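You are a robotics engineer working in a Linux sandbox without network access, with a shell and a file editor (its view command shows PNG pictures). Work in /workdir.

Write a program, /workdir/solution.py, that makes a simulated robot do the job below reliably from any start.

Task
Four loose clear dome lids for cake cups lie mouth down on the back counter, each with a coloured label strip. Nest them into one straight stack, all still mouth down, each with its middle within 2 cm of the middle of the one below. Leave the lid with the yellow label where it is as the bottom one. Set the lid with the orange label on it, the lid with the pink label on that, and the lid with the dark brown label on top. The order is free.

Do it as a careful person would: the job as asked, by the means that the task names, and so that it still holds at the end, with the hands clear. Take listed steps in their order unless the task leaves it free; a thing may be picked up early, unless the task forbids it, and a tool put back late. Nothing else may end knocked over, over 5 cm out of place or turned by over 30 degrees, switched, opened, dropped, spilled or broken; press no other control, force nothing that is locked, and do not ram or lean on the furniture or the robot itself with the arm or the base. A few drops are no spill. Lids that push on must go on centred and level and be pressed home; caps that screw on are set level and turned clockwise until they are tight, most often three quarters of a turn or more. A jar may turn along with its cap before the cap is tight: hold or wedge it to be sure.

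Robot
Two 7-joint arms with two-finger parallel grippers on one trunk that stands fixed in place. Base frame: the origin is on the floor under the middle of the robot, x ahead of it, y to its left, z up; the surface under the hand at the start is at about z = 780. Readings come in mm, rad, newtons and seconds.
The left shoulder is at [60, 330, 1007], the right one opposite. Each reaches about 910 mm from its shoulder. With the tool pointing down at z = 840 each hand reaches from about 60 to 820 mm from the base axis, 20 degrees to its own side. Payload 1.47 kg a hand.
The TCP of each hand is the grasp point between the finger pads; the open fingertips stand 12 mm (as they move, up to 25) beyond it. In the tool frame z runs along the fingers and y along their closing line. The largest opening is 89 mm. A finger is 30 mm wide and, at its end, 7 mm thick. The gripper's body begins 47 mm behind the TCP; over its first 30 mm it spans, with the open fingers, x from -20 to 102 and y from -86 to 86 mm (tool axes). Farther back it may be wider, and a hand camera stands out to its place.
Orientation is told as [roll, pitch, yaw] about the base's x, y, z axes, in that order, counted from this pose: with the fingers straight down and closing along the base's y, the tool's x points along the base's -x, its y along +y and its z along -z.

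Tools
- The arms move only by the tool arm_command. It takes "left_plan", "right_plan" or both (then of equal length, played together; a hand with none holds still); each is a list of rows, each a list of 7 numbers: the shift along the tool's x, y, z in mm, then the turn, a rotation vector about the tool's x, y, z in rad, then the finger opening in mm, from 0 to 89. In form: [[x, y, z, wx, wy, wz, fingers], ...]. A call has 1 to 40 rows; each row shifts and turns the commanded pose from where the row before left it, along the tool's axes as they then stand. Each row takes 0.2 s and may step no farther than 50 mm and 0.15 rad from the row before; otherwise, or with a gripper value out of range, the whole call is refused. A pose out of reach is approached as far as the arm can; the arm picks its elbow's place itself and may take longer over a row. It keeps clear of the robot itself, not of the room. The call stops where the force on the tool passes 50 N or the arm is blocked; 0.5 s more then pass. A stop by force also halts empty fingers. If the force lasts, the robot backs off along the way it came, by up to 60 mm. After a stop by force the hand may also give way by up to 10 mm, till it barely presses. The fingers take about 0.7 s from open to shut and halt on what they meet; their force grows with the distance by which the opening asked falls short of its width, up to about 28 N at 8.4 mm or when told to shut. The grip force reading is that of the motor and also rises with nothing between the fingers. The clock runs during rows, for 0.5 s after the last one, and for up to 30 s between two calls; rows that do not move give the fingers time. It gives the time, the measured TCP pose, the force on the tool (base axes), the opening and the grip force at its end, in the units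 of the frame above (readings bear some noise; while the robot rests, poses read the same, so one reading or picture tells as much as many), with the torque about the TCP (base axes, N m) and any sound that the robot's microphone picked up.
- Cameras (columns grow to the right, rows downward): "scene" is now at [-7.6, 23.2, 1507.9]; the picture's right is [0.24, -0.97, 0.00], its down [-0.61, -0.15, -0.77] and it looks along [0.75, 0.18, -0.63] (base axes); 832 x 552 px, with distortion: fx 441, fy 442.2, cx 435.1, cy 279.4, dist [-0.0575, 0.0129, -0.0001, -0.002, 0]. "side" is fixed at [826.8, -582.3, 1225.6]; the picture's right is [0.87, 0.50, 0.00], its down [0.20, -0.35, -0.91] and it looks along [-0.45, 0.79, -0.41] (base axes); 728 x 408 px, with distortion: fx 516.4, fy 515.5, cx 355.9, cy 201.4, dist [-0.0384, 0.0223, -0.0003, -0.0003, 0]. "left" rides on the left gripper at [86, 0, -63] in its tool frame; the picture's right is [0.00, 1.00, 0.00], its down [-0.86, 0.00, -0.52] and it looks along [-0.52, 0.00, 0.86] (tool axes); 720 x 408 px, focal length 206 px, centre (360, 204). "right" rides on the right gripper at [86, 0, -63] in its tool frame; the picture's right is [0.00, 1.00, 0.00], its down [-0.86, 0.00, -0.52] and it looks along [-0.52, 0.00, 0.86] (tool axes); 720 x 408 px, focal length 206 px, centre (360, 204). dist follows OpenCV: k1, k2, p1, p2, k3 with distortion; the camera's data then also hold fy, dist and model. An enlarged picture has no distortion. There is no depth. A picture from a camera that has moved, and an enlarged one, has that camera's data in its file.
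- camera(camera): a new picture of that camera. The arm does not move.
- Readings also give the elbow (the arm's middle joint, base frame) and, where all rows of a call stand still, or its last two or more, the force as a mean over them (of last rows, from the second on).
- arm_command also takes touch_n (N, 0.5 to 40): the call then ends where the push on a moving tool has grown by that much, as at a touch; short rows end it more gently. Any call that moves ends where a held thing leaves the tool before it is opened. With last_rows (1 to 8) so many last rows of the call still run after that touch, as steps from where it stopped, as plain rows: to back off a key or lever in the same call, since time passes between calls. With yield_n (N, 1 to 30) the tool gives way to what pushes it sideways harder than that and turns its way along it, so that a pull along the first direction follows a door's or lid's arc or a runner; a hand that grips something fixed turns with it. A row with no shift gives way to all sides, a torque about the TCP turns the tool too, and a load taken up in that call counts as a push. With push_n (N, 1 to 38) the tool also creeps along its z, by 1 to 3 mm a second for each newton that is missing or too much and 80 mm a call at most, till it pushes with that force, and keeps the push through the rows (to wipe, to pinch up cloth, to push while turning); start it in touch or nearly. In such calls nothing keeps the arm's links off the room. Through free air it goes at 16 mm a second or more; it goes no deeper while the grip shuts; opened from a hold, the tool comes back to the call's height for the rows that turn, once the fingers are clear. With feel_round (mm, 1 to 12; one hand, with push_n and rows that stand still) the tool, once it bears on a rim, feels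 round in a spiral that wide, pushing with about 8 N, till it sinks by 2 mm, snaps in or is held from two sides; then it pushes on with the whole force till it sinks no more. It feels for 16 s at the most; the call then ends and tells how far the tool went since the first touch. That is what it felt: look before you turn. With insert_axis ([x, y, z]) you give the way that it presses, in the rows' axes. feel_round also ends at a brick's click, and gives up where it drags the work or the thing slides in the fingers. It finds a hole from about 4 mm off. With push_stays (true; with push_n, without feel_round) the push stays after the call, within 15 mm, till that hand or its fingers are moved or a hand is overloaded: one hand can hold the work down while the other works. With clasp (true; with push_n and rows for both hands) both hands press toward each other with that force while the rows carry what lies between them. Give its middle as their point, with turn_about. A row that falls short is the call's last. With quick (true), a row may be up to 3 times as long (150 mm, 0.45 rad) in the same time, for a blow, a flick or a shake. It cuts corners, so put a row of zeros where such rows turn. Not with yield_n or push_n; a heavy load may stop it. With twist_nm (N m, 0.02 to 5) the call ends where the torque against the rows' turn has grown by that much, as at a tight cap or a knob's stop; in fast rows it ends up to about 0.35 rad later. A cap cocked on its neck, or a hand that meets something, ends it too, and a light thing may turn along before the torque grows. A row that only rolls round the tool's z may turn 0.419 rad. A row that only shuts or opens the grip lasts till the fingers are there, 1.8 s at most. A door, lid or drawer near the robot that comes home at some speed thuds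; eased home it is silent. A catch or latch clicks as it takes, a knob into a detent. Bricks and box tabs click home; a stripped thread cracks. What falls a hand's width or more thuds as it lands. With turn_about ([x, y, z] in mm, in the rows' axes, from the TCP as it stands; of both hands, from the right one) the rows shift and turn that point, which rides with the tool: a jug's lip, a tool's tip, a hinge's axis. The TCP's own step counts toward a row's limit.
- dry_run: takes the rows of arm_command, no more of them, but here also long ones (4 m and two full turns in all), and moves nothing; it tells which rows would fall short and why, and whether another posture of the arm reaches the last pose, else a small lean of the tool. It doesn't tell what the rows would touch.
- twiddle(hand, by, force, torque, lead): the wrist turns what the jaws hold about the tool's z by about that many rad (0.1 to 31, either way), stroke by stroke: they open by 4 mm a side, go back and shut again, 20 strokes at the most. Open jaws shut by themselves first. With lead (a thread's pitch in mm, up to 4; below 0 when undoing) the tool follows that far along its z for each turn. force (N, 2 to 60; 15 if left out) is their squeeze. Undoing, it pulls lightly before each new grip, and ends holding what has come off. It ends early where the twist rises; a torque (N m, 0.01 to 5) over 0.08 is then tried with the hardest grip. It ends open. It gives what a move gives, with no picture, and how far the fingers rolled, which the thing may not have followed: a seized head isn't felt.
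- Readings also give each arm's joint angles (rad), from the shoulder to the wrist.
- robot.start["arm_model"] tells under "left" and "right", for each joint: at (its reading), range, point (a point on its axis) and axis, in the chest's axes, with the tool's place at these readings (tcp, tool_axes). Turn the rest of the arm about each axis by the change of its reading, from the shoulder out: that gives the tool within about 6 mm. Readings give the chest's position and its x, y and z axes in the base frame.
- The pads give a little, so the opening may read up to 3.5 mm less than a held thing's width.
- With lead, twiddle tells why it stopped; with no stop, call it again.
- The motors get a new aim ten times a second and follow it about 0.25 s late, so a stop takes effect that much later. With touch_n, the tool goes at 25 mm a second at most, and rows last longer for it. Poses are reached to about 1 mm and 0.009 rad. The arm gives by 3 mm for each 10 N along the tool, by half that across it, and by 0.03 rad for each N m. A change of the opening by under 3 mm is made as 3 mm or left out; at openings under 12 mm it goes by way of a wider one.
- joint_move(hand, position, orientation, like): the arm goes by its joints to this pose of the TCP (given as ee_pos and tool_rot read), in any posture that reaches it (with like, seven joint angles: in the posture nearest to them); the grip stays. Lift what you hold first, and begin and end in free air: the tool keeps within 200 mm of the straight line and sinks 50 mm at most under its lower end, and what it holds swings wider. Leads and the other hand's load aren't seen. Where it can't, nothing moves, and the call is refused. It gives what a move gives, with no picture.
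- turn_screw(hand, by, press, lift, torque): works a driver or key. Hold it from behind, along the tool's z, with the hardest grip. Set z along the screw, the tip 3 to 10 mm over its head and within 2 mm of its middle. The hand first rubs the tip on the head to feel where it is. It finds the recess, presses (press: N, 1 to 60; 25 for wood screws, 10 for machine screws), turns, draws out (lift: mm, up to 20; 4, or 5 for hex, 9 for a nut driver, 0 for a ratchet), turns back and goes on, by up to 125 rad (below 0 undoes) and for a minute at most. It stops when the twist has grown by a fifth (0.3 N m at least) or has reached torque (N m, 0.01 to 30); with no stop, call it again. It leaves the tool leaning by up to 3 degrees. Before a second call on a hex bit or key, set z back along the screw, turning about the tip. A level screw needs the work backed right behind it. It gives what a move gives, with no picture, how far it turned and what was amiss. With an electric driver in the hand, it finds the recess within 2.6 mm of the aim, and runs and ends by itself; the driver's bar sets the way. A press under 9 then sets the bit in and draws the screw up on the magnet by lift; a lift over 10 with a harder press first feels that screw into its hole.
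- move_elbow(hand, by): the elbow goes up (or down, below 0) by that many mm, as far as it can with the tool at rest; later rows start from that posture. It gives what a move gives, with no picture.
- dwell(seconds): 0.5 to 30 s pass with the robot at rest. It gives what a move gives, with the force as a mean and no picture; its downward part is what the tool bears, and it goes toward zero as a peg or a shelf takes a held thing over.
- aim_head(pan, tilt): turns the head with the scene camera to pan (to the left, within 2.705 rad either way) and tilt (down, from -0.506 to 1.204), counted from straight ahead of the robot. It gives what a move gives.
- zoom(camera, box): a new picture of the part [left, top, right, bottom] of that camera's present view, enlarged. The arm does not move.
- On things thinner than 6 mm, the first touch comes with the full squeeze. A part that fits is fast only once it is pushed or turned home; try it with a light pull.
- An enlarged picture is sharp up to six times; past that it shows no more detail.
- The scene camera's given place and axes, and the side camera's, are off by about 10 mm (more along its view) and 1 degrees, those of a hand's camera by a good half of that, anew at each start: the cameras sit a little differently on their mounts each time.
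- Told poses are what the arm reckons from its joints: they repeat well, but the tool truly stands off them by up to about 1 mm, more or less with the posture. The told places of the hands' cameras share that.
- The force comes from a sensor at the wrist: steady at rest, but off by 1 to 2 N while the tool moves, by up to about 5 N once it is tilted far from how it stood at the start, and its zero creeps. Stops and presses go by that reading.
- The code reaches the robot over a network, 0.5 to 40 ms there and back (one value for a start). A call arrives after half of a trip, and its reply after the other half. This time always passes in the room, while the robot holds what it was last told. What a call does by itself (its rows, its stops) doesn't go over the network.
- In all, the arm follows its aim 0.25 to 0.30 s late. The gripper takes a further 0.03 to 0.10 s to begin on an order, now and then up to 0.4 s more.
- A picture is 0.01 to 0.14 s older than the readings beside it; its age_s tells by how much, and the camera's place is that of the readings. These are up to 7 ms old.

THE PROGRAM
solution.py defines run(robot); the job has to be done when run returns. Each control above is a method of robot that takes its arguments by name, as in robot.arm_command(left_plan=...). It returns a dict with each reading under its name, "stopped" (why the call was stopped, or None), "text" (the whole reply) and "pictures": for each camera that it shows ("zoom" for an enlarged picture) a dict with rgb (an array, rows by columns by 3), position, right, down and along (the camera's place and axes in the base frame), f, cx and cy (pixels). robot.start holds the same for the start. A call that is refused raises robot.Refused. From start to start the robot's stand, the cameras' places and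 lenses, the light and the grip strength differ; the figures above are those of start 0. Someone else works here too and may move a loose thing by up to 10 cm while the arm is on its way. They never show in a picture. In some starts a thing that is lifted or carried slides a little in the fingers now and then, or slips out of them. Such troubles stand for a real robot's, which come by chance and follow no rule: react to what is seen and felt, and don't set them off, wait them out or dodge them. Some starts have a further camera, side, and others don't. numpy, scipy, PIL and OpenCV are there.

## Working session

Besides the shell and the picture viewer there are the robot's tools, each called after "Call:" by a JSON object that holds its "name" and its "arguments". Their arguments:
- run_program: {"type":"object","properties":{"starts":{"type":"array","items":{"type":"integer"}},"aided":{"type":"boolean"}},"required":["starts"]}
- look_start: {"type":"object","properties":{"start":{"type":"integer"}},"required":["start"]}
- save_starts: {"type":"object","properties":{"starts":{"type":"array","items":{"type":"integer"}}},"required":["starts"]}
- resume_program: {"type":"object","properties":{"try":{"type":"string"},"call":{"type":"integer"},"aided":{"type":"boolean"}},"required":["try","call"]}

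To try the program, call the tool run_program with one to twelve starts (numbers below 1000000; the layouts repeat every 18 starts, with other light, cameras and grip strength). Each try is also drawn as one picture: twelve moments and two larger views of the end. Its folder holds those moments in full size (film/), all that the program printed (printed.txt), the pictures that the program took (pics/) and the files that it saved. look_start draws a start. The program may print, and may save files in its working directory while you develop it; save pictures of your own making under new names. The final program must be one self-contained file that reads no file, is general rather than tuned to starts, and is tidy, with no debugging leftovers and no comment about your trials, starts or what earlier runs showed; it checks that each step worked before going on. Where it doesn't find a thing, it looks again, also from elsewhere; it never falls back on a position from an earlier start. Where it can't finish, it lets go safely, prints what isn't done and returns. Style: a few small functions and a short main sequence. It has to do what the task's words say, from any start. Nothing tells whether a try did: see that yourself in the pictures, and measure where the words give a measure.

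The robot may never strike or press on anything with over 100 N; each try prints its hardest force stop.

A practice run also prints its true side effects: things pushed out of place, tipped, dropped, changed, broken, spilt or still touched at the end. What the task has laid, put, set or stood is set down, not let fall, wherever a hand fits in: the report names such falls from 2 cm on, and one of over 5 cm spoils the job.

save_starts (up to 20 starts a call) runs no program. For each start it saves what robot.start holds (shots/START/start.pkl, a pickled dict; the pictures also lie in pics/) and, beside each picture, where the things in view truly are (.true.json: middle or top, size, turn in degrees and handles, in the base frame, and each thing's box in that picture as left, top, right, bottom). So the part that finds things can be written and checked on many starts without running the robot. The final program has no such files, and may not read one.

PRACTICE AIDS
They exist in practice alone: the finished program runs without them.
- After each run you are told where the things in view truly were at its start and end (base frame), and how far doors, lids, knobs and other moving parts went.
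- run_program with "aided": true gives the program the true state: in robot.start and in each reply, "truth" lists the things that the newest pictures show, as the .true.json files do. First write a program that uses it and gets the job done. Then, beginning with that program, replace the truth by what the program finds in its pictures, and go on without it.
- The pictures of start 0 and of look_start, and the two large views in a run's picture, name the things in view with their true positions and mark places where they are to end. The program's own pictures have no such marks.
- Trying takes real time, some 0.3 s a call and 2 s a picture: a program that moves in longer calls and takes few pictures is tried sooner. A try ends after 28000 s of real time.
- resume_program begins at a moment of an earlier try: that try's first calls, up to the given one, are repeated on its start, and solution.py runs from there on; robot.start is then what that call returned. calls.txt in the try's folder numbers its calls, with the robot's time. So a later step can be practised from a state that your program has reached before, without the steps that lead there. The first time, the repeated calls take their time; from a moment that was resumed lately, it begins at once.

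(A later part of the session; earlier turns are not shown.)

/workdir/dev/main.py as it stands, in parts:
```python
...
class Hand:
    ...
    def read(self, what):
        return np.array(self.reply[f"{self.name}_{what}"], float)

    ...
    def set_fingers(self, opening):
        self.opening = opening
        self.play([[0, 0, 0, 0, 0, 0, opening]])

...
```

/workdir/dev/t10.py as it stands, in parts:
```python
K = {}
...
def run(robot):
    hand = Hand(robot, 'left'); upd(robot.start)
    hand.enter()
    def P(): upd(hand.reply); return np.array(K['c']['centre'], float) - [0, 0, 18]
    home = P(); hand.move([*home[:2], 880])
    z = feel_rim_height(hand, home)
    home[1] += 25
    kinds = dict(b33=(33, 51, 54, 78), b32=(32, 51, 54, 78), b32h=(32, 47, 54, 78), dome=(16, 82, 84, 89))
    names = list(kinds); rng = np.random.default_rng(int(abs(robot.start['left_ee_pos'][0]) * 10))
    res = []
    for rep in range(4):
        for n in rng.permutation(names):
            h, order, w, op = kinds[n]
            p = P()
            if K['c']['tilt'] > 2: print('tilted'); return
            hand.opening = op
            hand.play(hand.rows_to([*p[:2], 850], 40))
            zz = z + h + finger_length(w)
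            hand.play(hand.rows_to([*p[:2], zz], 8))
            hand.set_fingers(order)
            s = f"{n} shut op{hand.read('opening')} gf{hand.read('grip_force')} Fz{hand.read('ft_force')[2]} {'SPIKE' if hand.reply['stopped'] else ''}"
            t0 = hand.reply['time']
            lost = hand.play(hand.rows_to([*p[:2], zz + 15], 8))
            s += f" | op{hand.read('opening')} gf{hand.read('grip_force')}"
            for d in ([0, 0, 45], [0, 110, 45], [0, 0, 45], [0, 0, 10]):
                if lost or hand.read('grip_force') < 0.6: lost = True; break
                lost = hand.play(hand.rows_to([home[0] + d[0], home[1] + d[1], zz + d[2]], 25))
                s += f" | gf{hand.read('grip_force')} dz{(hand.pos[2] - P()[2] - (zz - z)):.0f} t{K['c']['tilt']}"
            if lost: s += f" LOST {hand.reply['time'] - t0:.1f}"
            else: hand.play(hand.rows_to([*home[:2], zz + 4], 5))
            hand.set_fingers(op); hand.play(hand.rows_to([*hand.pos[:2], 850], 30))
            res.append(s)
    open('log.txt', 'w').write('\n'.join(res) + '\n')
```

```bash
cd /workdir && for f in runs/016_start*/log.txt; do echo == $f; cat $f; done
```

```text
== runs/016_start0/log.txt
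b33 shut op52.9 gf5.6 Fz2.7  | op52.9 gf4.6 | gf4.9 dz0 t1 | gf4.7 dz-0 t1 | gf5.0 dz0 t1 | gf4.9 dz1 t1
b32 shut op53.2 gf6.7 Fz6.8  | op52.9 gf5.1 | gf5.2 dz1 t0 | gf4.8 dz1 t0 | gf4.9 dz1 t0 | gf5.3 dz1 t0
b32h shut op50.8 gf11.8 Fz8.1  | op50.8 gf10.2 | gf9.8 dz2 t1 | gf10.9 dz2 t0 | gf10.0 dz2 t0 | gf10.3 dz1 t1
dome shut op83.6 gf4.1 Fz1.6  | op83.1 gf3.5 | gf3.9 dz0 t0 | gf4.1 dz0 t0 | gf3.5 dz-0 t0 | gf4.1 dz-0 t0
b32 shut op53.2 gf5.4 Fz4.6  | op52.9 gf4.9 | gf4.8 dz1 t0 | gf4.7 dz1 t0 | gf4.8 dz1 t0 | gf4.2 dz1 t0
b33 shut op53.2 gf6.4 Fz2.1  | op52.4 gf3.8 | gf4.0 dz1 t0 | gf4.2 dz0 t0 | gf3.7 dz0 t0 | gf3.5 dz1 t0
dome shut op83.1 gf4.7 Fz2.8  | op83.1 gf4.2 | gf4.2 dz0 t1 | gf3.8 dz-0 t1 | gf3.6 dz0 t1 | gf4.1 dz-0 t1
b32h shut op52.0 gf13.2 Fz6.9  | op50.3 gf8.8 | gf8.6 dz2 t0 | gf8.1 dz2 t0 | gf8.6 dz2 t0 | gf8.3 dz2 t0
b32 shut op53.6 gf7.4 Fz3.9  | op52.9 gf4.9 | gf4.7 dz1 t1 | gf4.5 dz1 t0 | gf4.6 dz1 t1 | gf4.6 dz1 t0
b33 shut op53.2 gf8.8 Fz3.7  | op52.4 gf3.0 | gf3.2 dz0 t0 | gf3.6 dz0 t0 | gf3.3 dz0 t0 | gf3.1 dz0 t0
dome shut op84.3 gf5.9 Fz2.6  | op83.1 gf3.0 | gf2.8 dz0 t0 | gf3.5 dz0 t1 | gf2.8 dz0 t0 | gf3.4 dz0 t0
b32h shut op50.3 gf9.8 Fz5.4  | op50.3 gf8.8 | gf8.8 dz2 t0 | gf9.4 dz2 t1 | gf9.6 dz2 t0 | gf9.9 dz2 t1
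b33 shut op52.9 gf5.1 Fz2.9  | op52.4 gf4.6 | gf3.8 dz0 t1 | gf4.2 dz0 t0 | gf4.0 dz1 t0 | gf4.1 dz0 t0
dome shut op83.6 gf3.8 Fz2.7  | op83.6 gf3.7 | gf4.1 dz-1 t1 | gf3.5 dz-1 t1 | gf3.6 dz-0 t0 | gf3.3 dz-0 t1
b32 shut op52.9 gf6.1 Fz4.0  | op52.4 gf5.0 | gf3.8 dz1 t0 | gf4.3 dz1 t0 | gf4.5 dz1 t0 | gf4.4 dz1 t0
b32h shut op50.0 gf9.8 Fz4.9  | op49.6 gf8.6 | gf8.5 dz2 t0 | gf8.3 dz2 t0 | gf8.5 dz2 t0 | gf8.6 dz2 t0
== runs/016_start1/log.txt
b33 shut op52.8 gf5.1 Fz3.3  | op52.5 gf4.3 | gf4.7 dz1 t0 | gf4.2 dz0 t0 | gf4.5 dz1 t0 | gf3.6 dz1 t0
dome shut op84.1 gf5.4 Fz1.0  | op83.5 gf3.0 | gf3.2 dz0 t0 | gf3.3 dz1 t0 | gf0.0 dz44 t0 LOST 5.2
b32 shut op52.5 gf7.4 Fz7.4  | op51.9 gf0.1 LOST 1.0
b32h shut op49.9 gf9.7 Fz8.5  | op49.9 gf8.3 | gf8.3 dz2 t0 | gf8.1 dz2 t0 | gf8.0 dz1 t0 | gf8.1 dz1 t0
b33 shut op51.9 gf3.5 Fz1.5  | op51.9 gf3.4 | gf4.1 dz0 t0 | gf1.0 dz35 t5 | gf0.0 dz44 t0 LOST 4.0
b32h shut op51.3 gf12.0 Fz5.6  | op50.5 gf9.1 | gf9.4 dz1 t0 | gf8.8 dz1 t0 | gf8.5 dz1 t0 | gf9.1 dz2 t0
dome shut op83.5 gf5.9 Fz1.7  | op83.2 gf4.1 | gf4.1 dz0 t0 | gf3.6 dz0 t0 | gf0.1 dz42 t1 LOST 4.9
b32 shut op53.1 gf5.7 Fz2.4  | op52.8 gf5.0 | gf5.0 dz1 t1 | gf5.0 dz1 t1 | gf4.8 dz1 t1 | gf5.2 dz1 t1
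b32 shut op53.6 gf7.4 Fz7.5  | op52.8 gf5.8 | gf5.7 dz1 t0 | gf0.0 dz46 t0 LOST 3.7
b32h shut op50.8 gf9.9 Fz5.7  | op50.5 gf9.7 | gf9.5 dz2 t0 | gf9.4 dz1 t1 | gf9.1 dz1 t1 | gf9.4 dz1 t0
b33 shut op52.8 gf5.5 Fz3.8  | op52.5 gf4.2 | gf4.7 dz0 t0 | gf4.5 dz-0 t1 | gf4.4 dz0 t1 | gf4.4 dz-0 t0
dome shut op84.1 gf5.4 Fz1.1  | op83.5 gf3.8 | gf3.4 dz-1 t0 | gf3.7 dz-0 t0 | gf0.1 dz44 t0 LOST 4.3
b33 shut op52.5 gf6.1 Fz3.6  | op52.5 gf5.1 | gf5.2 dz0 t1 | gf4.2 dz1 t1 | gf4.4 dz-0 t0 | gf4.4 dz1 t1
b32h shut op50.5 gf10.9 Fz7.5  | op49.9 gf9.4 | gf9.4 dz1 t0 | gf9.1 dz2 t0 | gf9.3 dz2 t0 | gf9.5 dz2 t1
dome shut op83.5 gf3.5 Fz1.1  | op83.2 gf3.4 | gf4.0 dz-1 t0 | gf3.7 dz-1 t0 | gf3.2 dz-2 t0 | gf4.0 dz-0 t0
b32 shut op53.1 gf7.1 Fz5.3  | op51.9 gf5.1 | gf4.2 dz1 t0 | gf4.7 dz1 t0 | gf4.4 dz1 t0 | gf5.0 dz1 t0
== runs/016_start10/log.txt
b32 shut op54.7 gf9.3 Fz4.2  | op50.9 gf0.0 LOST 1.7
b32h shut op49.8 gf10.2 Fz5.3  | op48.6 gf8.4 | gf8.1 dz1 t1 | gf7.3 dz1 t1 | gf7.8 dz1 t1 | gf7.9 dz1 t1
dome shut op83.2 gf6.5 Fz2.4  | op82.1 gf0.0 LOST 1.1
b33 shut op51.3 gf2.0 Fz2.5  | op50.9 gf0.0 LOST 0.9
b32h shut op49.8 gf10.5 Fz3.9  | op49.0 gf9.7 | gf9.8 dz-0 t1 | gf8.8 dz0 t1 | gf9.2 dz-0 t1 | gf10.0 dz0 t1
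b32 shut op52.1 gf3.8 Fz2.2  | op52.1 gf3.9 | gf3.6 dz-0 t0 | gf3.4 dz-0 t0 | gf0.1 dz44 t0 LOST 5.1
b33 shut op55.1 gf14.7 Fz3.3  | op54.7 gf14.5 | gf0.0 dz40 t1 LOST 2.2
dome shut op78.3 gf16.8 Fz3.3  | op83.2 gf4.6 LOST 0.7
dome shut op88.9 gf0.0 Fz0.0  | op82.1 gf0.0 LOST 1.7
b32 shut op59.3 gf0.1 Fz0.1 SPIKE | op52.1 gf4.1 | gf4.4 dz1 t0 | gf4.2 dz1 t0 | gf3.4 dz2 t0 | gf3.0 dz1 t0
b32h shut op58.5 gf0.2 Fz0.2 SPIKE | op51.3 gf12.3 | gf10.4 dz2 t0 | gf8.5 dz1 t0 | gf8.7 dz2 t0 | gf8.8 dz1 t0
b33 shut op52.1 gf4.7 Fz2.7  | op52.1 gf4.6 | gf3.1 dz0 t1 | gf0.0 dz45 t0 LOST 3.1
dome shut op88.9 gf0.0 Fz-0.2  | op82.5 gf4.0 | gf2.5 dz-1 t1 | gf2.7 dz-2 t0 | gf2.8 dz-2 t0 | gf3.2 dz-2 t0
b32h shut op51.7 gf13.9 Fz3.7  | op49.8 gf10.6 | gf11.0 dz0 t0 | gf10.7 dz0 t0 | gf10.3 dz0 t1 | gf11.0 dz1 t0
b32 shut op54.3 gf8.5 Fz2.0 SPIKE | op52.1 gf3.7 | gf3.4 dz0 t0 | gf3.3 dz-0 t0 | gf3.1 dz-0 t0 | gf3.4 dz-0 t1
b33 shut op52.1 gf6.2 Fz2.5  | op52.1 gf5.0 | gf0.1 dz44 t0 LOST 2.4
== runs/016_start3/log.txt
b33 shut op52.8 gf5.2 Fz1.4  | op52.8 gf4.9 | gf4.6 dz1 t0 | gf0.1 dz45 t0 LOST 3.9
dome shut op84.0 gf5.0 Fz0.1  | op83.6 gf3.0 | gf2.9 dz0 t0 | gf3.5 dz1 t1 | gf0.0 dz45 t0 LOST 5.5
b32 shut op53.2 gf7.0 Fz3.5  | op52.4 gf4.9 | gf4.8 dz2 t1 | gf4.3 dz2 t0 | gf4.6 dz2 t1 | gf0.1 dz11 t0 LOST 6.4
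b32h shut op49.6 gf9.8 Fz4.8  | op55.5 gf20.2 | gf20.6 dz1 t0 | gf20.8 dz1 t1 | gf20.2 dz1 t0 | gf20.7 dz2 t0
b32 shut op52.4 gf4.5 Fz3.3  | op52.0 gf3.8 | gf8.5 dz1 t0 | gf11.4 dz1 t0 | gf11.2 dz1 t0 | gf10.9 dz1 t0
b32h shut op50.4 gf10.6 Fz4.1  | op54.8 gf20.1 | gf21.6 dz1 t1 | gf21.7 dz2 t0 | gf21.6 dz2 t0 | gf21.4 dz2 t1
dome shut op83.6 gf4.9 Fz0.7  | op82.8 gf2.7 | gf2.4 dz0 t0 | gf2.1 dz1 t0 | gf2.5 dz1 t0 | gf2.3 dz0 t0
b33 shut op52.4 gf4.1 Fz1.5  | op52.0 gf3.8 | gf3.3 dz1 t1 | gf2.6 dz1 t1 | gf3.0 dz1 t1 | gf2.6 dz1 t1
b33 shut op55.2 gf11.4 Fz0.6  | op55.2 gf10.9 | gf10.9 dz0 t0 | gf11.1 dz1 t1 | gf0.0 dz45 t0 LOST 4.7
dome shut op82.8 gf2.0 Fz1.0  | op82.0 gf0.1 LOST 0.9
b32 shut op52.4 gf3.7 Fz1.1  | op52.4 gf3.7 | gf3.3 dz2 t0 | gf3.0 dz1 t1 | gf3.3 dz1 t0 | gf3.0 dz1 t0
b32h shut op50.0 gf9.8 Fz3.7  | op50.0 gf9.1 | gf0.0 dz46 t0 LOST 2.2
b32 shut op52.0 gf3.7 Fz3.6  | op51.6 gf0.1 LOST 0.9
b33 shut op55.5 gf11.6 Fz0.5  | op55.5 gf11.2 | gf11.6 dz1 t0 | gf2.3 dz1 t0 | gf2.4 dz1 t0 | gf2.8 dz1 t0
dome shut op83.2 gf4.6 Fz1.7  | op82.4 gf2.4 | gf2.5 dz0 t1 | gf3.2 dz0 t0 | gf2.2 dz-0 t0 | gf2.6 dz0 t0
b32h shut op49.6 gf9.8 Fz5.6  | op49.2 gf8.2 | gf7.8 dz2 t0 | gf8.5 dz1 t0 | gf0.1 dz45 t0 LOST 4.7
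== runs/016_start4/log.txt
b33 shut op53.6 gf6.5 Fz2.3  | op52.7 gf4.0 | gf3.8 dz0 t0 | gf3.6 dz-0 t0 | gf0.1 dz45 t0 LOST 5.2
b32 shut op53.6 gf6.6 Fz2.4  | op52.7 gf5.1 | gf4.2 dz1 t1 | gf4.6 dz1 t0 | gf4.0 dz0 t1 | gf4.4 dz2 t1
dome shut op83.7 gf5.5 Fz1.7  | op82.8 gf3.6 | gf2.7 dz1 t1 | gf2.9 dz1 t0 | gf3.0 dz0 t0 | gf3.1 dz1 t1
b32h shut op51.5 gf12.1 Fz5.8  | op50.5 gf8.2 | gf8.0 dz2 t1 | gf7.8 dz2 t0 | gf0.1 dz46 t0 LOST 5.3
b33 shut op52.7 gf5.3 Fz1.7  | op52.1 gf2.9 | gf2.8 dz0 t1 | gf3.0 dz-0 t0 | gf1.6 dz1 t0 | gf0.2 dz10 t0
dome shut op83.1 gf4.4 Fz2.0  | op82.5 gf0.0 LOST 1.0
b32 shut op52.7 gf5.6 Fz3.0  | op52.1 gf3.5 | gf3.0 dz0 t0 | gf3.5 dz0 t0 | gf3.2 dz1 t0 | gf2.6 dz0 t0
b32h shut op49.6 gf8.0 Fz5.7  | op49.3 gf6.8 | gf5.8 dz1 t0 | gf6.1 dz1 t0 | gf6.2 dz1 t0 | gf5.6 dz2 t0
b33 shut op52.7 gf5.7 Fz2.9  | op55.2 gf9.8 | gf5.4 dz-0 t1 | gf10.7 dz-0 t0 | gf10.8 dz-0 t0 | gf10.1 dz-0 t0
b32h shut op49.6 gf8.6 Fz4.6  | op53.3 gf13.0 | gf18.6 dz1 t0 | gf18.4 dz1 t1 | gf18.4 dz0 t0 | gf18.2 dz1 t0
b32 shut op53.9 gf7.0 Fz5.0  | op52.4 gf2.7 | gf2.4 dz1 t0 | gf1.8 dz1 t1 | gf1.3 dz1 t0 | gf2.2 dz1 t0
dome shut op83.1 gf3.3 Fz1.4  | op82.5 gf1.8 | gf1.4 dz0 t1 | gf0.0 dz45 t0 LOST 3.8
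b33 shut op53.6 gf6.7 Fz3.4  | op52.1 gf2.7 | gf2.0 dz-1 t0 | gf2.4 dz0 t0 | gf2.4 dz0 t0 | gf1.9 dz0 t0
b32h shut op50.5 gf10.5 Fz6.9  | op49.6 gf7.1 | gf0.1 dz45 t0 LOST 2.1
dome shut op83.1 gf4.6 Fz1.0  | op82.5 gf2.0 | gf1.9 dz0 t0 | gf2.4 dz-0 t0 | gf2.1 dz-0 t0 | gf2.2 dz0 t0
b32 shut op53.3 gf6.0 Fz2.8  | op52.1 gf3.0 | gf2.3 dz2 t0 | gf2.0 dz1 t0 | gf1.9 dz1 t0 | gf1.8 dz1 t0
== runs/016_start5/log.txt
b32 shut op60.5 gf0.1 Fz0.0 SPIKE | op50.7 gf0.0 LOST 1.9
dome shut op85.0 gf7.8 Fz1.0 SPIKE | op81.9 gf0.2 LOST 1.4
b33 shut op52.6 gf10.4 Fz0.9  | op50.3 gf0.1 LOST 1.7
b32h shut op49.5 gf9.9 Fz4.1  | op49.5 gf9.9 | gf9.7 dz2 t0 | gf9.5 dz2 t0 | gf9.3 dz2 t0 | gf8.7 dz1 t0
dome shut op82.3 gf3.9 Fz-0.2  | op82.3 gf3.0 | gf3.6 dz-0 t0 | gf3.6 dz-0 t0 | gf3.1 dz-1 t0 | gf2.8 dz-1 t0
b33 shut op50.7 gf6.1 Fz3.0  | op50.3 gf6.2 | gf5.3 dz1 t0 | gf5.5 dz1 t0 | gf5.3 dz0 t0 | gf5.1 dz1 t1
b32h shut op49.5 gf7.8 Fz5.0  | op49.5 gf8.0 | gf8.2 dz1 t0 | gf7.8 dz2 t0 | gf8.3 dz2 t0 | gf8.4 dz2 t0
b32 shut op52.6 gf0.0 Fz-0.1  | op53.0 gf11.6 LOST 0.6
b32 shut op53.0 gf5.2 Fz1.7 SPIKE | op51.5 gf4.3 | gf3.9 dz1 t0 | gf3.5 dz1 t0 | gf2.6 dz1 t0 | gf3.5 dz1 t0
b33 shut op53.4 gf11.4 Fz0.7 SPIKE | op60.8 gf0.0 LOST 1.5
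b32h shut op51.5 gf9.4 Fz7.7  | op55.8 gf27.8 | gf27.6 dz1 t0 | gf27.7 dz1 t0 | gf28.0 dz1 t0 | gf27.7 dz1 t0
dome shut op80.7 gf5.8 Fz1.1  | op80.3 gf4.3 | gf4.1 dz0 t0 | gf0.0 dz46 t0 LOST 4.1
b33 shut op51.1 gf3.4 Fz3.0  | op51.1 gf3.4 | gf3.4 dz1 t0 | gf3.5 dz0 t0 | gf3.0 dz1 t0 | gf3.2 dz0 t0
b32 shut op52.3 gf3.0 Fz3.6  | op51.5 gf3.9 | gf0.0 dz44 t0 LOST 2.8
dome shut op82.3 gf1.1 Fz0.6 SPIKE | op82.3 gf0.1 LOST 1.0
b32h shut op49.1 gf8.2 Fz2.5  | op48.8 gf8.4 | gf6.2 dz1 t1 | gf7.5 dz0 t0 | gf6.6 dz1 t0 | gf7.2 dz1 t1
== runs/016_start6/log.txt
dome shut op82.8 gf10.2 Fz1.7  | op83.1 gf3.3 | gf3.1 dz-0 t0 | gf3.7 dz-1 t0 | gf3.4 dz-0 t0 | gf3.3 dz-1 t0
b33 shut op52.4 gf6.0 Fz3.5  | op52.0 gf2.5 | gf2.9 dz1 t0 | gf3.3 dz-0 t1 | gf3.6 dz1 t1 | gf3.7 dz0 t0
b32 shut op52.9 gf4.4 Fz3.7  | op52.4 gf4.9 | gf4.6 dz1 t0 | gf4.1 dz1 t0 | gf4.6 dz1 t0 | gf4.4 dz1 t0
b32h shut op50.0 gf12.7 Fz6.1  | op50.0 gf10.4 | gf9.6 dz2 t0 | gf10.4 dz1 t0 | gf10.1 dz2 t0 | gf10.0 dz2 t0
b32 shut op52.9 gf5.4 Fz3.3  | op52.4 gf4.7 | gf5.1 dz1 t0 | gf4.5 dz1 t0 | gf4.4 dz1 t0 | gf5.1 dz1 t0
b32h shut op50.3 gf10.1 Fz5.6  | op50.0 gf8.9 | gf9.1 dz2 t0 | gf9.6 dz1 t0 | gf9.3 dz1 t0 | gf9.7 dz1 t0
b33 shut op52.4 gf5.0 Fz2.4  | op52.4 gf5.0 | gf5.3 dz0 t0 | gf5.2 dz0 t0 | gf5.1 dz0 t1 | gf4.6 dz0 t0
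dome shut op81.6 gf23.7 Fz0.9  | op81.9 gf0.2 LOST 0.8
dome shut op82.5 gf7.1 Fz0.4  | op81.9 gf0.0 LOST 1.0
b33 shut op52.4 gf4.4 Fz3.1  | op52.0 gf4.1 | gf3.8 dz-0 t0 | gf4.4 dz-0 t0 | gf3.4 dz0 t0 | gf4.2 dz1 t0
b32 shut op52.9 gf3.8 Fz3.8  | op52.9 gf3.8 | gf3.9 dz1 t0 | gf3.3 dz1 t0 | gf3.6 dz1 t0 | gf3.3 dz1 t0
b32h shut op50.0 gf9.6 Fz4.2  | op49.6 gf9.6 | gf9.0 dz2 t0 | gf8.9 dz1 t0 | gf8.9 dz2 t1 | gf9.1 dz1 t0
b32h shut op49.6 gf10.9 Fz5.6  | op49.6 gf7.9 | gf8.0 dz1 t0 | gf7.9 dz2 t0 | gf7.9 dz1 t1 | gf7.6 dz2 t0
dome shut op83.1 gf5.4 Fz1.0  | op82.5 gf2.3 | gf2.6 dz-0 t0 | gf2.6 dz-1 t0 | gf2.6 dz-0 t0 | gf2.8 dz-1 t0
b32 shut op53.6 gf6.8 Fz2.0 SPIKE | op52.0 gf4.5 | gf2.8 dz1 t0 | gf3.3 dz1 t0 | gf3.1 dz1 t0 | gf3.5 dz1 t0
b33 shut op53.6 gf6.0 Fz2.1 SPIKE | op52.0 gf4.5 | gf2.6 dz0 t0 | gf3.0 dz0 t0 | gf2.5 dz-0 t0 | gf3.5 dz1 t0
== runs/016_start9/log.txt
b32h shut op50.5 gf9.5 Fz5.2  | op50.5 gf10.1 | gf10.3 dz2 t0 | gf10.1 dz2 t0 | gf9.5 dz2 t0 | gf9.6 dz2 t0
dome shut op85.6 gf9.9 Fz0.9 SPIKE | op82.9 gf4.8 | gf4.5 dz-1 t1 | gf4.6 dz-0 t0 | gf4.4 dz-0 t0 | gf4.6 dz-0 t0
b32 shut op53.7 gf8.6 Fz2.9 SPIKE | op52.4 gf4.1 | gf3.9 dz2 t1 | gf4.0 dz2 t0 | gf4.1 dz1 t0 | gf3.6 dz2 t0
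b33 shut op52.4 gf6.0 Fz3.2  | op52.4 gf4.8 | gf5.1 dz0 t0 | gf4.9 dz1 t0 | gf4.9 dz1 t0 | gf5.5 dz0 t0
b32h shut op51.6 gf13.7 Fz6.4  | op50.0 gf10.4 | gf10.2 dz2 t1 | gf10.0 dz1 t0 | gf9.8 dz1 t0 | gf10.2 dz2 t1
b33 shut op52.4 gf5.9 Fz3.1  | op52.4 gf5.0 | gf5.1 dz0 t0 | gf5.7 dz0 t0 | gf5.1 dz0 t1 | gf4.9 dz0 t0
b32 shut op52.4 gf7.0 Fz4.5  | op52.4 gf5.4 | gf5.8 dz1 t0 | gf4.7 dz1 t0 | gf4.6 dz1 t0 | gf5.0 dz1 t0
dome shut op83.2 gf5.3 Fz3.5  | op82.1 gf0.2 LOST 1.6
b32h shut op50.0 gf13.1 Fz5.5  | op50.5 gf11.0 | gf10.4 dz2 t0 | gf10.0 dz2 t0 | gf10.6 dz2 t1 | gf10.7 dz2 t1
b33 shut op52.4 gf5.2 Fz2.9  | op52.4 gf5.3 | gf5.1 dz1 t0 | gf4.6 dz0 t0 | gf5.0 dz1 t0 | gf5.2 dz0 t0
b32 shut op52.4 gf6.0 Fz4.3  | op52.4 gf5.0 | gf5.0 dz2 t0 | gf5.4 dz1 t0 | gf5.9 dz2 t0 | gf5.6 dz2 t0
dome shut op82.9 gf4.8 Fz2.1  | op82.4 gf4.0 | gf4.0 dz0 t1 | gf3.7 dz1 t0 | gf4.1 dz1 t0 | gf4.0 dz1 t1
b32 shut op52.4 gf6.0 Fz5.2  | op52.4 gf5.6 | gf5.8 dz1 t0 | gf5.7 dz1 t0 | gf5.0 dz1 t0 | gf6.0 dz2 t0
dome shut op83.2 gf4.8 Fz2.2  | op82.9 gf3.4 | gf3.4 dz-0 t0 | gf3.8 dz0 t0 | gf3.9 dz0 t0 | gf4.3 dz0 t0
b32h shut op50.5 gf11.8 Fz4.5  | op50.0 gf10.3 | gf10.3 dz2 t0 | gf10.4 dz1 t0 | gf10.9 dz1 t1 | gf10.5 dz2 t0
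b33 shut op52.4 gf6.4 Fz6.8  | op52.4 gf5.9 | gf5.2 dz0 t0 | gf5.3 dz-0 t0 | gf3.0 dz0 t0 | gf3.1 dz0 t0
```

```bash
cd /workdir && python - <<'EOF'
s=open('dev/t10.py').read()
s=s.replace("dict(b33=(33, 51, 54, 78), b32=(32, 51, 54, 78), b32h=(32, 47, 54, 78), dome=(16, 82, 84, 89))","dict(o47=(32.5, 47, 54, 78), o43=(32.5, 43, 54, 78), o37=(32.5, 37, 54, 78), low45=(31, 45, 54, 78))")
s=s.replace("""            t0 = hand.reply['time']
""","""            if hand.reply['stopped']: hand.set_fingers(order)
            t0 = hand.reply['time']
""")
s=s.replace("""            hand.set_fingers(op); hand""","""            s += f" y{K['c']['yaw']}"
            hand.set_fingers(op); hand""")
open('dev/t10.py','w').write(s)
EOF
cat dev/main.py dev/t10.py > solution.py
```

```text
(no output)
```

Call:
{"name": "run_program", "arguments": {"starts": [1,3,4,5,10,14], "aided": true}}

```text
start 1: the program ran to its end; ended at 183 s after 166 calls; force stops 2, the hardest at 50 N; side effects: none; picture: runs/017_start1/film.png
truly, at the start (base frame, mm): carrot dome lid middle [477.0, 222.0, 798.0], turned -85.0 degrees; confetti dome lid middle [492.0, 23.0, 798.0], turned -85.0 degrees; strawberries and cream dome lid middle [508.0, -176.0, 798.0], turned -85.0 degrees; smores dome lid middle [634.0, 134.0, 798.0], turned -85.0 degrees; top back counter drawer middle [556.0, 360.0, 674.0], slid to 0.0 (shut 0.0, open 475.0); dotted jumbo gift mug middle [826.0, 240.0, 948.0], turned -120.0 degrees; dotted jumbo gift mug middle [828.0, 405.0, 948.0], turned -70.0 degrees
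truly, at the end (base frame, mm): carrot dome lid middle [471.0, 353.0, 798.0], turned -99.0 degrees; confetti dome lid middle [492.0, 23.0, 798.0], turned -85.0 degrees; strawberries and cream dome lid middle [508.0, -176.0, 798.0], turned -85.0 degrees; smores dome lid middle [634.0, 134.0, 798.0], turned -85.0 degrees; top back counter drawer middle [556.0, 360.0, 674.0], slid to 0.0 (shut 0.0, open 475.0); upper middle back counter drawer middle [556.0, 360.0, 555.0], slid to 0.0 (shut 0.0, open 475.0); dotted jumbo gift mug middle [828.0, 405.0, 948.0], turned -70.0 degrees; dotted jumbo gift mug middle [826.0, 240.0, 948.0], turned -120.0 degrees; dotted jumbo gift mug middle [804.0, 572.0, 948.0], turned -105.0 degrees; wide gift box middle [534.0, 773.0, 945.0], turned -81.0 degrees; lower middle back counter drawer middle [556.0, 360.0, 435.0], slid to 0.0 (shut 0.0, open 475.0)
truly, parts that move: top back counter drawer slides from 0 (shut) to 475 (open) mm: 0 at the start, 0 to 0 on the way, 0 at the end; upper middle back counter drawer slides from 0 (shut) to 475 (open) mm: 0 at the start, 0 to 0 on the way, 0 at the end; lower middle back counter drawer slides from 0 (shut) to 475 (open) mm: 0 at the start, 0 to 0 on the way, 0 at the end

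start 3: the program ran to its end; ended at 200 s after 174 calls; force stops 0; side effects: none; picture: runs/017_start3/film.png
truly, at the start (base frame, mm): carrot dome lid middle [565.0, 259.0, 798.0], turned -91.0 degrees; confetti dome lid middle [563.0, 59.0, 798.0], turned -91.0 degrees; strawberries and cream dome lid middle [561.0, -141.0, 798.0], turned -91.0 degrees; smores dome lid middle [714.0, 157.0, 798.0], turned -91.0 degrees
truly, at the end (base frame, mm): carrot dome lid middle [565.0, 283.0, 798.0], turned -72.0 degrees; confetti dome lid middle [563.0, 59.0, 798.0], turned -91.0 degrees; strawberries and cream dome lid middle [561.0, -141.0, 798.0], turned -91.0 degrees; smores dome lid middle [714.0, 157.0, 798.0], turned -91.0 degrees; top back counter drawer middle [656.0, 389.0, 674.0], slid to 0.0 (shut 0.0, open 475.0); upper middle back counter drawer middle [656.0, 389.0, 555.0], slid to 0.0 (shut 0.0, open 475.0); dotted jumbo gift mug middle [914.0, 245.0, 948.0], turned -126.0 degrees; dotted jumbo gift mug middle [931.0, 410.0, 948.0], turned -76.0 degrees; lower middle back counter drawer middle [656.0, 389.0, 435.0], slid to 0.0 (shut 0.0, open 475.0)
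truly, parts that move: top back counter drawer slides from 0 (shut) to 475 (open) mm: 0 at the start, 0 to 0 on the way, 0 at the end; upper middle back counter drawer slides from 0 (shut) to 475 (open) mm: 0 at the start, 0 to 0 on the way, 0 at the end; lower middle back counter drawer slides from 0 (shut) to 475 (open) mm: 0 at the start, 0 to 0 on the way, 0 at the end

start 4: the program ran to its end; ended at 186 s after 169 calls; force stops 0; side effects: none; picture: runs/017_start4/film.png
truly, at the start (base frame, mm): carrot dome lid middle [460.0, 219.0, 798.0], turned -85.0 degrees; confetti dome lid middle [477.0, 20.0, 798.0], turned -85.0 degrees; strawberries and cream dome lid middle [493.0, -180.0, 798.0], turned -85.0 degrees; smores dome lid middle [618.0, 132.0, 798.0], turned -85.0 degrees; dotted jumbo gift mug middle [809.0, 238.0, 948.0], turned -120.0 degrees; top back counter drawer middle [540.0, 357.0, 674.0], slid to 0.0 (shut 0.0, open 475.0)
truly, at the end (base frame, mm): carrot dome lid middle [465.0, 257.0, 798.0], turned -66.0 degrees; confetti dome lid middle [477.0, 20.0, 798.0], turned -85.0 degrees; strawberries and cream dome lid middle [493.0, -180.0, 798.0], turned -85.0 degrees; smores dome lid middle [618.0, 132.0, 798.0], turned -85.0 degrees; top back counter drawer middle [540.0, 357.0, 674.0], slid to 0.0 (shut 0.0, open 475.0); upper middle back counter drawer middle [540.0, 357.0, 555.0], slid to 0.0 (shut 0.0, open 475.0); dotted jumbo gift mug middle [809.0, 238.0, 948.0], turned -120.0 degrees; dotted jumbo gift mug middle [811.0, 403.0, 948.0], turned -70.0 degrees; lower middle back counter drawer middle [540.0, 357.0, 435.0], slid to 0.0 (shut 0.0, open 475.0)
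truly, parts that move: top back counter drawer slides from 0 (shut) to 475 (open) mm: 0 at the start, 0 to 0 on the way, 0 at the end; upper middle back counter drawer slides from 0 (shut) to 475 (open) mm: 0 at the start, 0 to 0 on the way, 0 at the end; lower middle back counter drawer slides from 0 (shut) to 475 (open) mm: 0 at the start, 0 to 0 on the way, 0 at the end

start 5: the program ran to its end; ended at 203 s after 173 calls; force stops 1, the hardest at 50 N; side effects: none; picture: runs/017_start5/film.png
truly, at the start (base frame, mm): carrot dome lid middle [545.0, 216.0, 798.0], turned -90.0 degrees; confetti dome lid middle [544.0, 16.0, 798.0], turned -90.0 degrees; strawberries and cream dome lid middle [543.0, -184.0, 798.0], turned -90.0 degrees; smores dome lid middle [695.0, 116.0, 798.0], turned -90.0 degrees; top back counter drawer middle [636.0, 347.0, 674.0], slid to 0.0 (shut 0.0, open 475.0)
truly, at the end (base frame, mm): carrot dome lid middle [544.0, 241.0, 798.0], turned -111.0 degrees; confetti dome lid middle [544.0, 16.0, 798.0], turned -90.0 degrees; strawberries and cream dome lid middle [543.0, -184.0, 798.0], turned -90.0 degrees; smores dome lid middle [695.0, 116.0, 798.0], turned -90.0 degrees; top back counter drawer middle [636.0, 347.0, 674.0], slid to 0.0 (shut 0.0, open 475.0); upper middle back counter drawer middle [636.0, 347.0, 555.0], slid to 0.0 (shut 0.0, open 475.0); dotted jumbo gift mug middle [895.0, 205.0, 948.0], turned -125.0 degrees; dotted jumbo gift mug middle [911.0, 369.0, 948.0], turned -75.0 degrees; lower middle back counter drawer middle [636.0, 347.0, 435.0], slid to 0.0 (shut 0.0, open 475.0)
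truly, parts that move: top back counter drawer slides from 0 (shut) to 475 (open) mm: 0 at the start, 0 to 0 on the way, 0 at the end; upper middle back counter drawer slides from 0 (shut) to 475 (open) mm: 0 at the start, 0 to 0 on the way, 0 at the end; lower middle back counter drawer slides from 0 (shut) to 475 (open) mm: 0 at the start, 0 to 0 on the way, 0 at the end

start 10: the program ran to its end; ended at 198 s after 169 calls; force stops 0; side effects: none; picture: runs/017_start10/film.png
truly, at the start (base frame, mm): carrot dome lid middle [490.0, 282.0, 798.0], turned -85.0 degrees; confetti dome lid middle [507.0, 83.0, 798.0], turned -85.0 degrees; strawberries and cream dome lid middle [525.0, -116.0, 798.0], turned -85.0 degrees; smores dome lid middle [648.0, 195.0, 798.0], turned -85.0 degrees; top back counter drawer middle [569.0, 420.0, 674.0], slid to 0.0 (shut 0.0, open 475.0); dotted jumbo gift mug middle [839.0, 302.0, 948.0], turned -120.0 degrees
truly, at the end (base frame, mm): carrot dome lid middle [491.0, 308.0, 798.0], turned -35.0 degrees; confetti dome lid middle [507.0, 83.0, 798.0], turned -85.0 degrees; strawberries and cream dome lid middle [525.0, -116.0, 798.0], turned -85.0 degrees; smores dome lid middle [648.0, 195.0, 798.0], turned -85.0 degrees; top back counter drawer middle [569.0, 420.0, 674.0], slid to 0.0 (shut 0.0, open 475.0); upper middle back counter drawer middle [569.0, 420.0, 555.0], slid to 0.0 (shut 0.0, open 475.0); dotted jumbo gift mug middle [839.0, 302.0, 948.0], turned -120.0 degrees; dotted jumbo gift mug middle [840.0, 468.0, 948.0], turned -70.0 degrees; lower middle back counter drawer middle [569.0, 420.0, 435.0], slid to 0.0 (shut 0.0, open 475.0)
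truly, parts that move: top back counter drawer slides from 0 (shut) to 475 (open) mm: 0 at the start, 0 to 0 on the way, 0 at the end; upper middle back counter drawer slides from 0 (shut) to 475 (open) mm: 0 at the start, 0 to 0 on the way, 0 at the end; lower middle back counter drawer slides from 0 (shut) to 475 (open) mm: 0 at the start, 0 to 0 on the way, 0 at the end

start 14: the program ran to its end; ended at 190 s after 175 calls; force stops 0; side effects: none; picture: runs/017_start14/film.png
truly, at the start (base frame, mm): carrot dome lid middle [538.0, 207.0, 798.0], turned -90.0 degrees; confetti dome lid middle [537.0, 7.0, 798.0], turned -90.0 degrees; strawberries and cream dome lid middle [536.0, -193.0, 798.0], turned -90.0 degrees; smores dome lid middle [688.0, 107.0, 798.0], turned -90.0 degrees
truly, at the end (base frame, mm): carrot dome lid middle [537.0, 231.0, 798.0], turned -72.0 degrees; confetti dome lid middle [537.0, 7.0, 798.0], turned -90.0 degrees; strawberries and cream dome lid middle [536.0, -193.0, 798.0], turned -90.0 degrees; smores dome lid middle [688.0, 107.0, 798.0], turned -90.0 degrees; top back counter drawer middle [629.0, 338.0, 674.0], slid to 0.0 (shut 0.0, open 475.0); upper middle back counter drawer middle [629.0, 338.0, 555.0], slid to 0.0 (shut 0.0, open 475.0); dotted jumbo gift mug middle [887.0, 196.0, 948.0], turned -125.0 degrees; dotted jumbo gift mug middle [904.0, 360.0, 948.0], turned -75.0 degrees; lower middle back counter drawer middle [629.0, 338.0, 435.0], slid to 0.0 (shut 0.0, open 475.0)
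truly, parts that move: top back counter drawer slides from 0 (shut) to 475 (open) mm: 0 at the start, 0 to 0 on the way, 0 at the end; upper middle back counter drawer slides from 0 (shut) to 475 (open) mm: 0 at the start, 0 to 0 on the way, 0 at the end; lower middle back counter drawer slides from 0 (shut) to 475 (open) mm: 0 at the start, 0 to 0 on the way, 0 at the end
```

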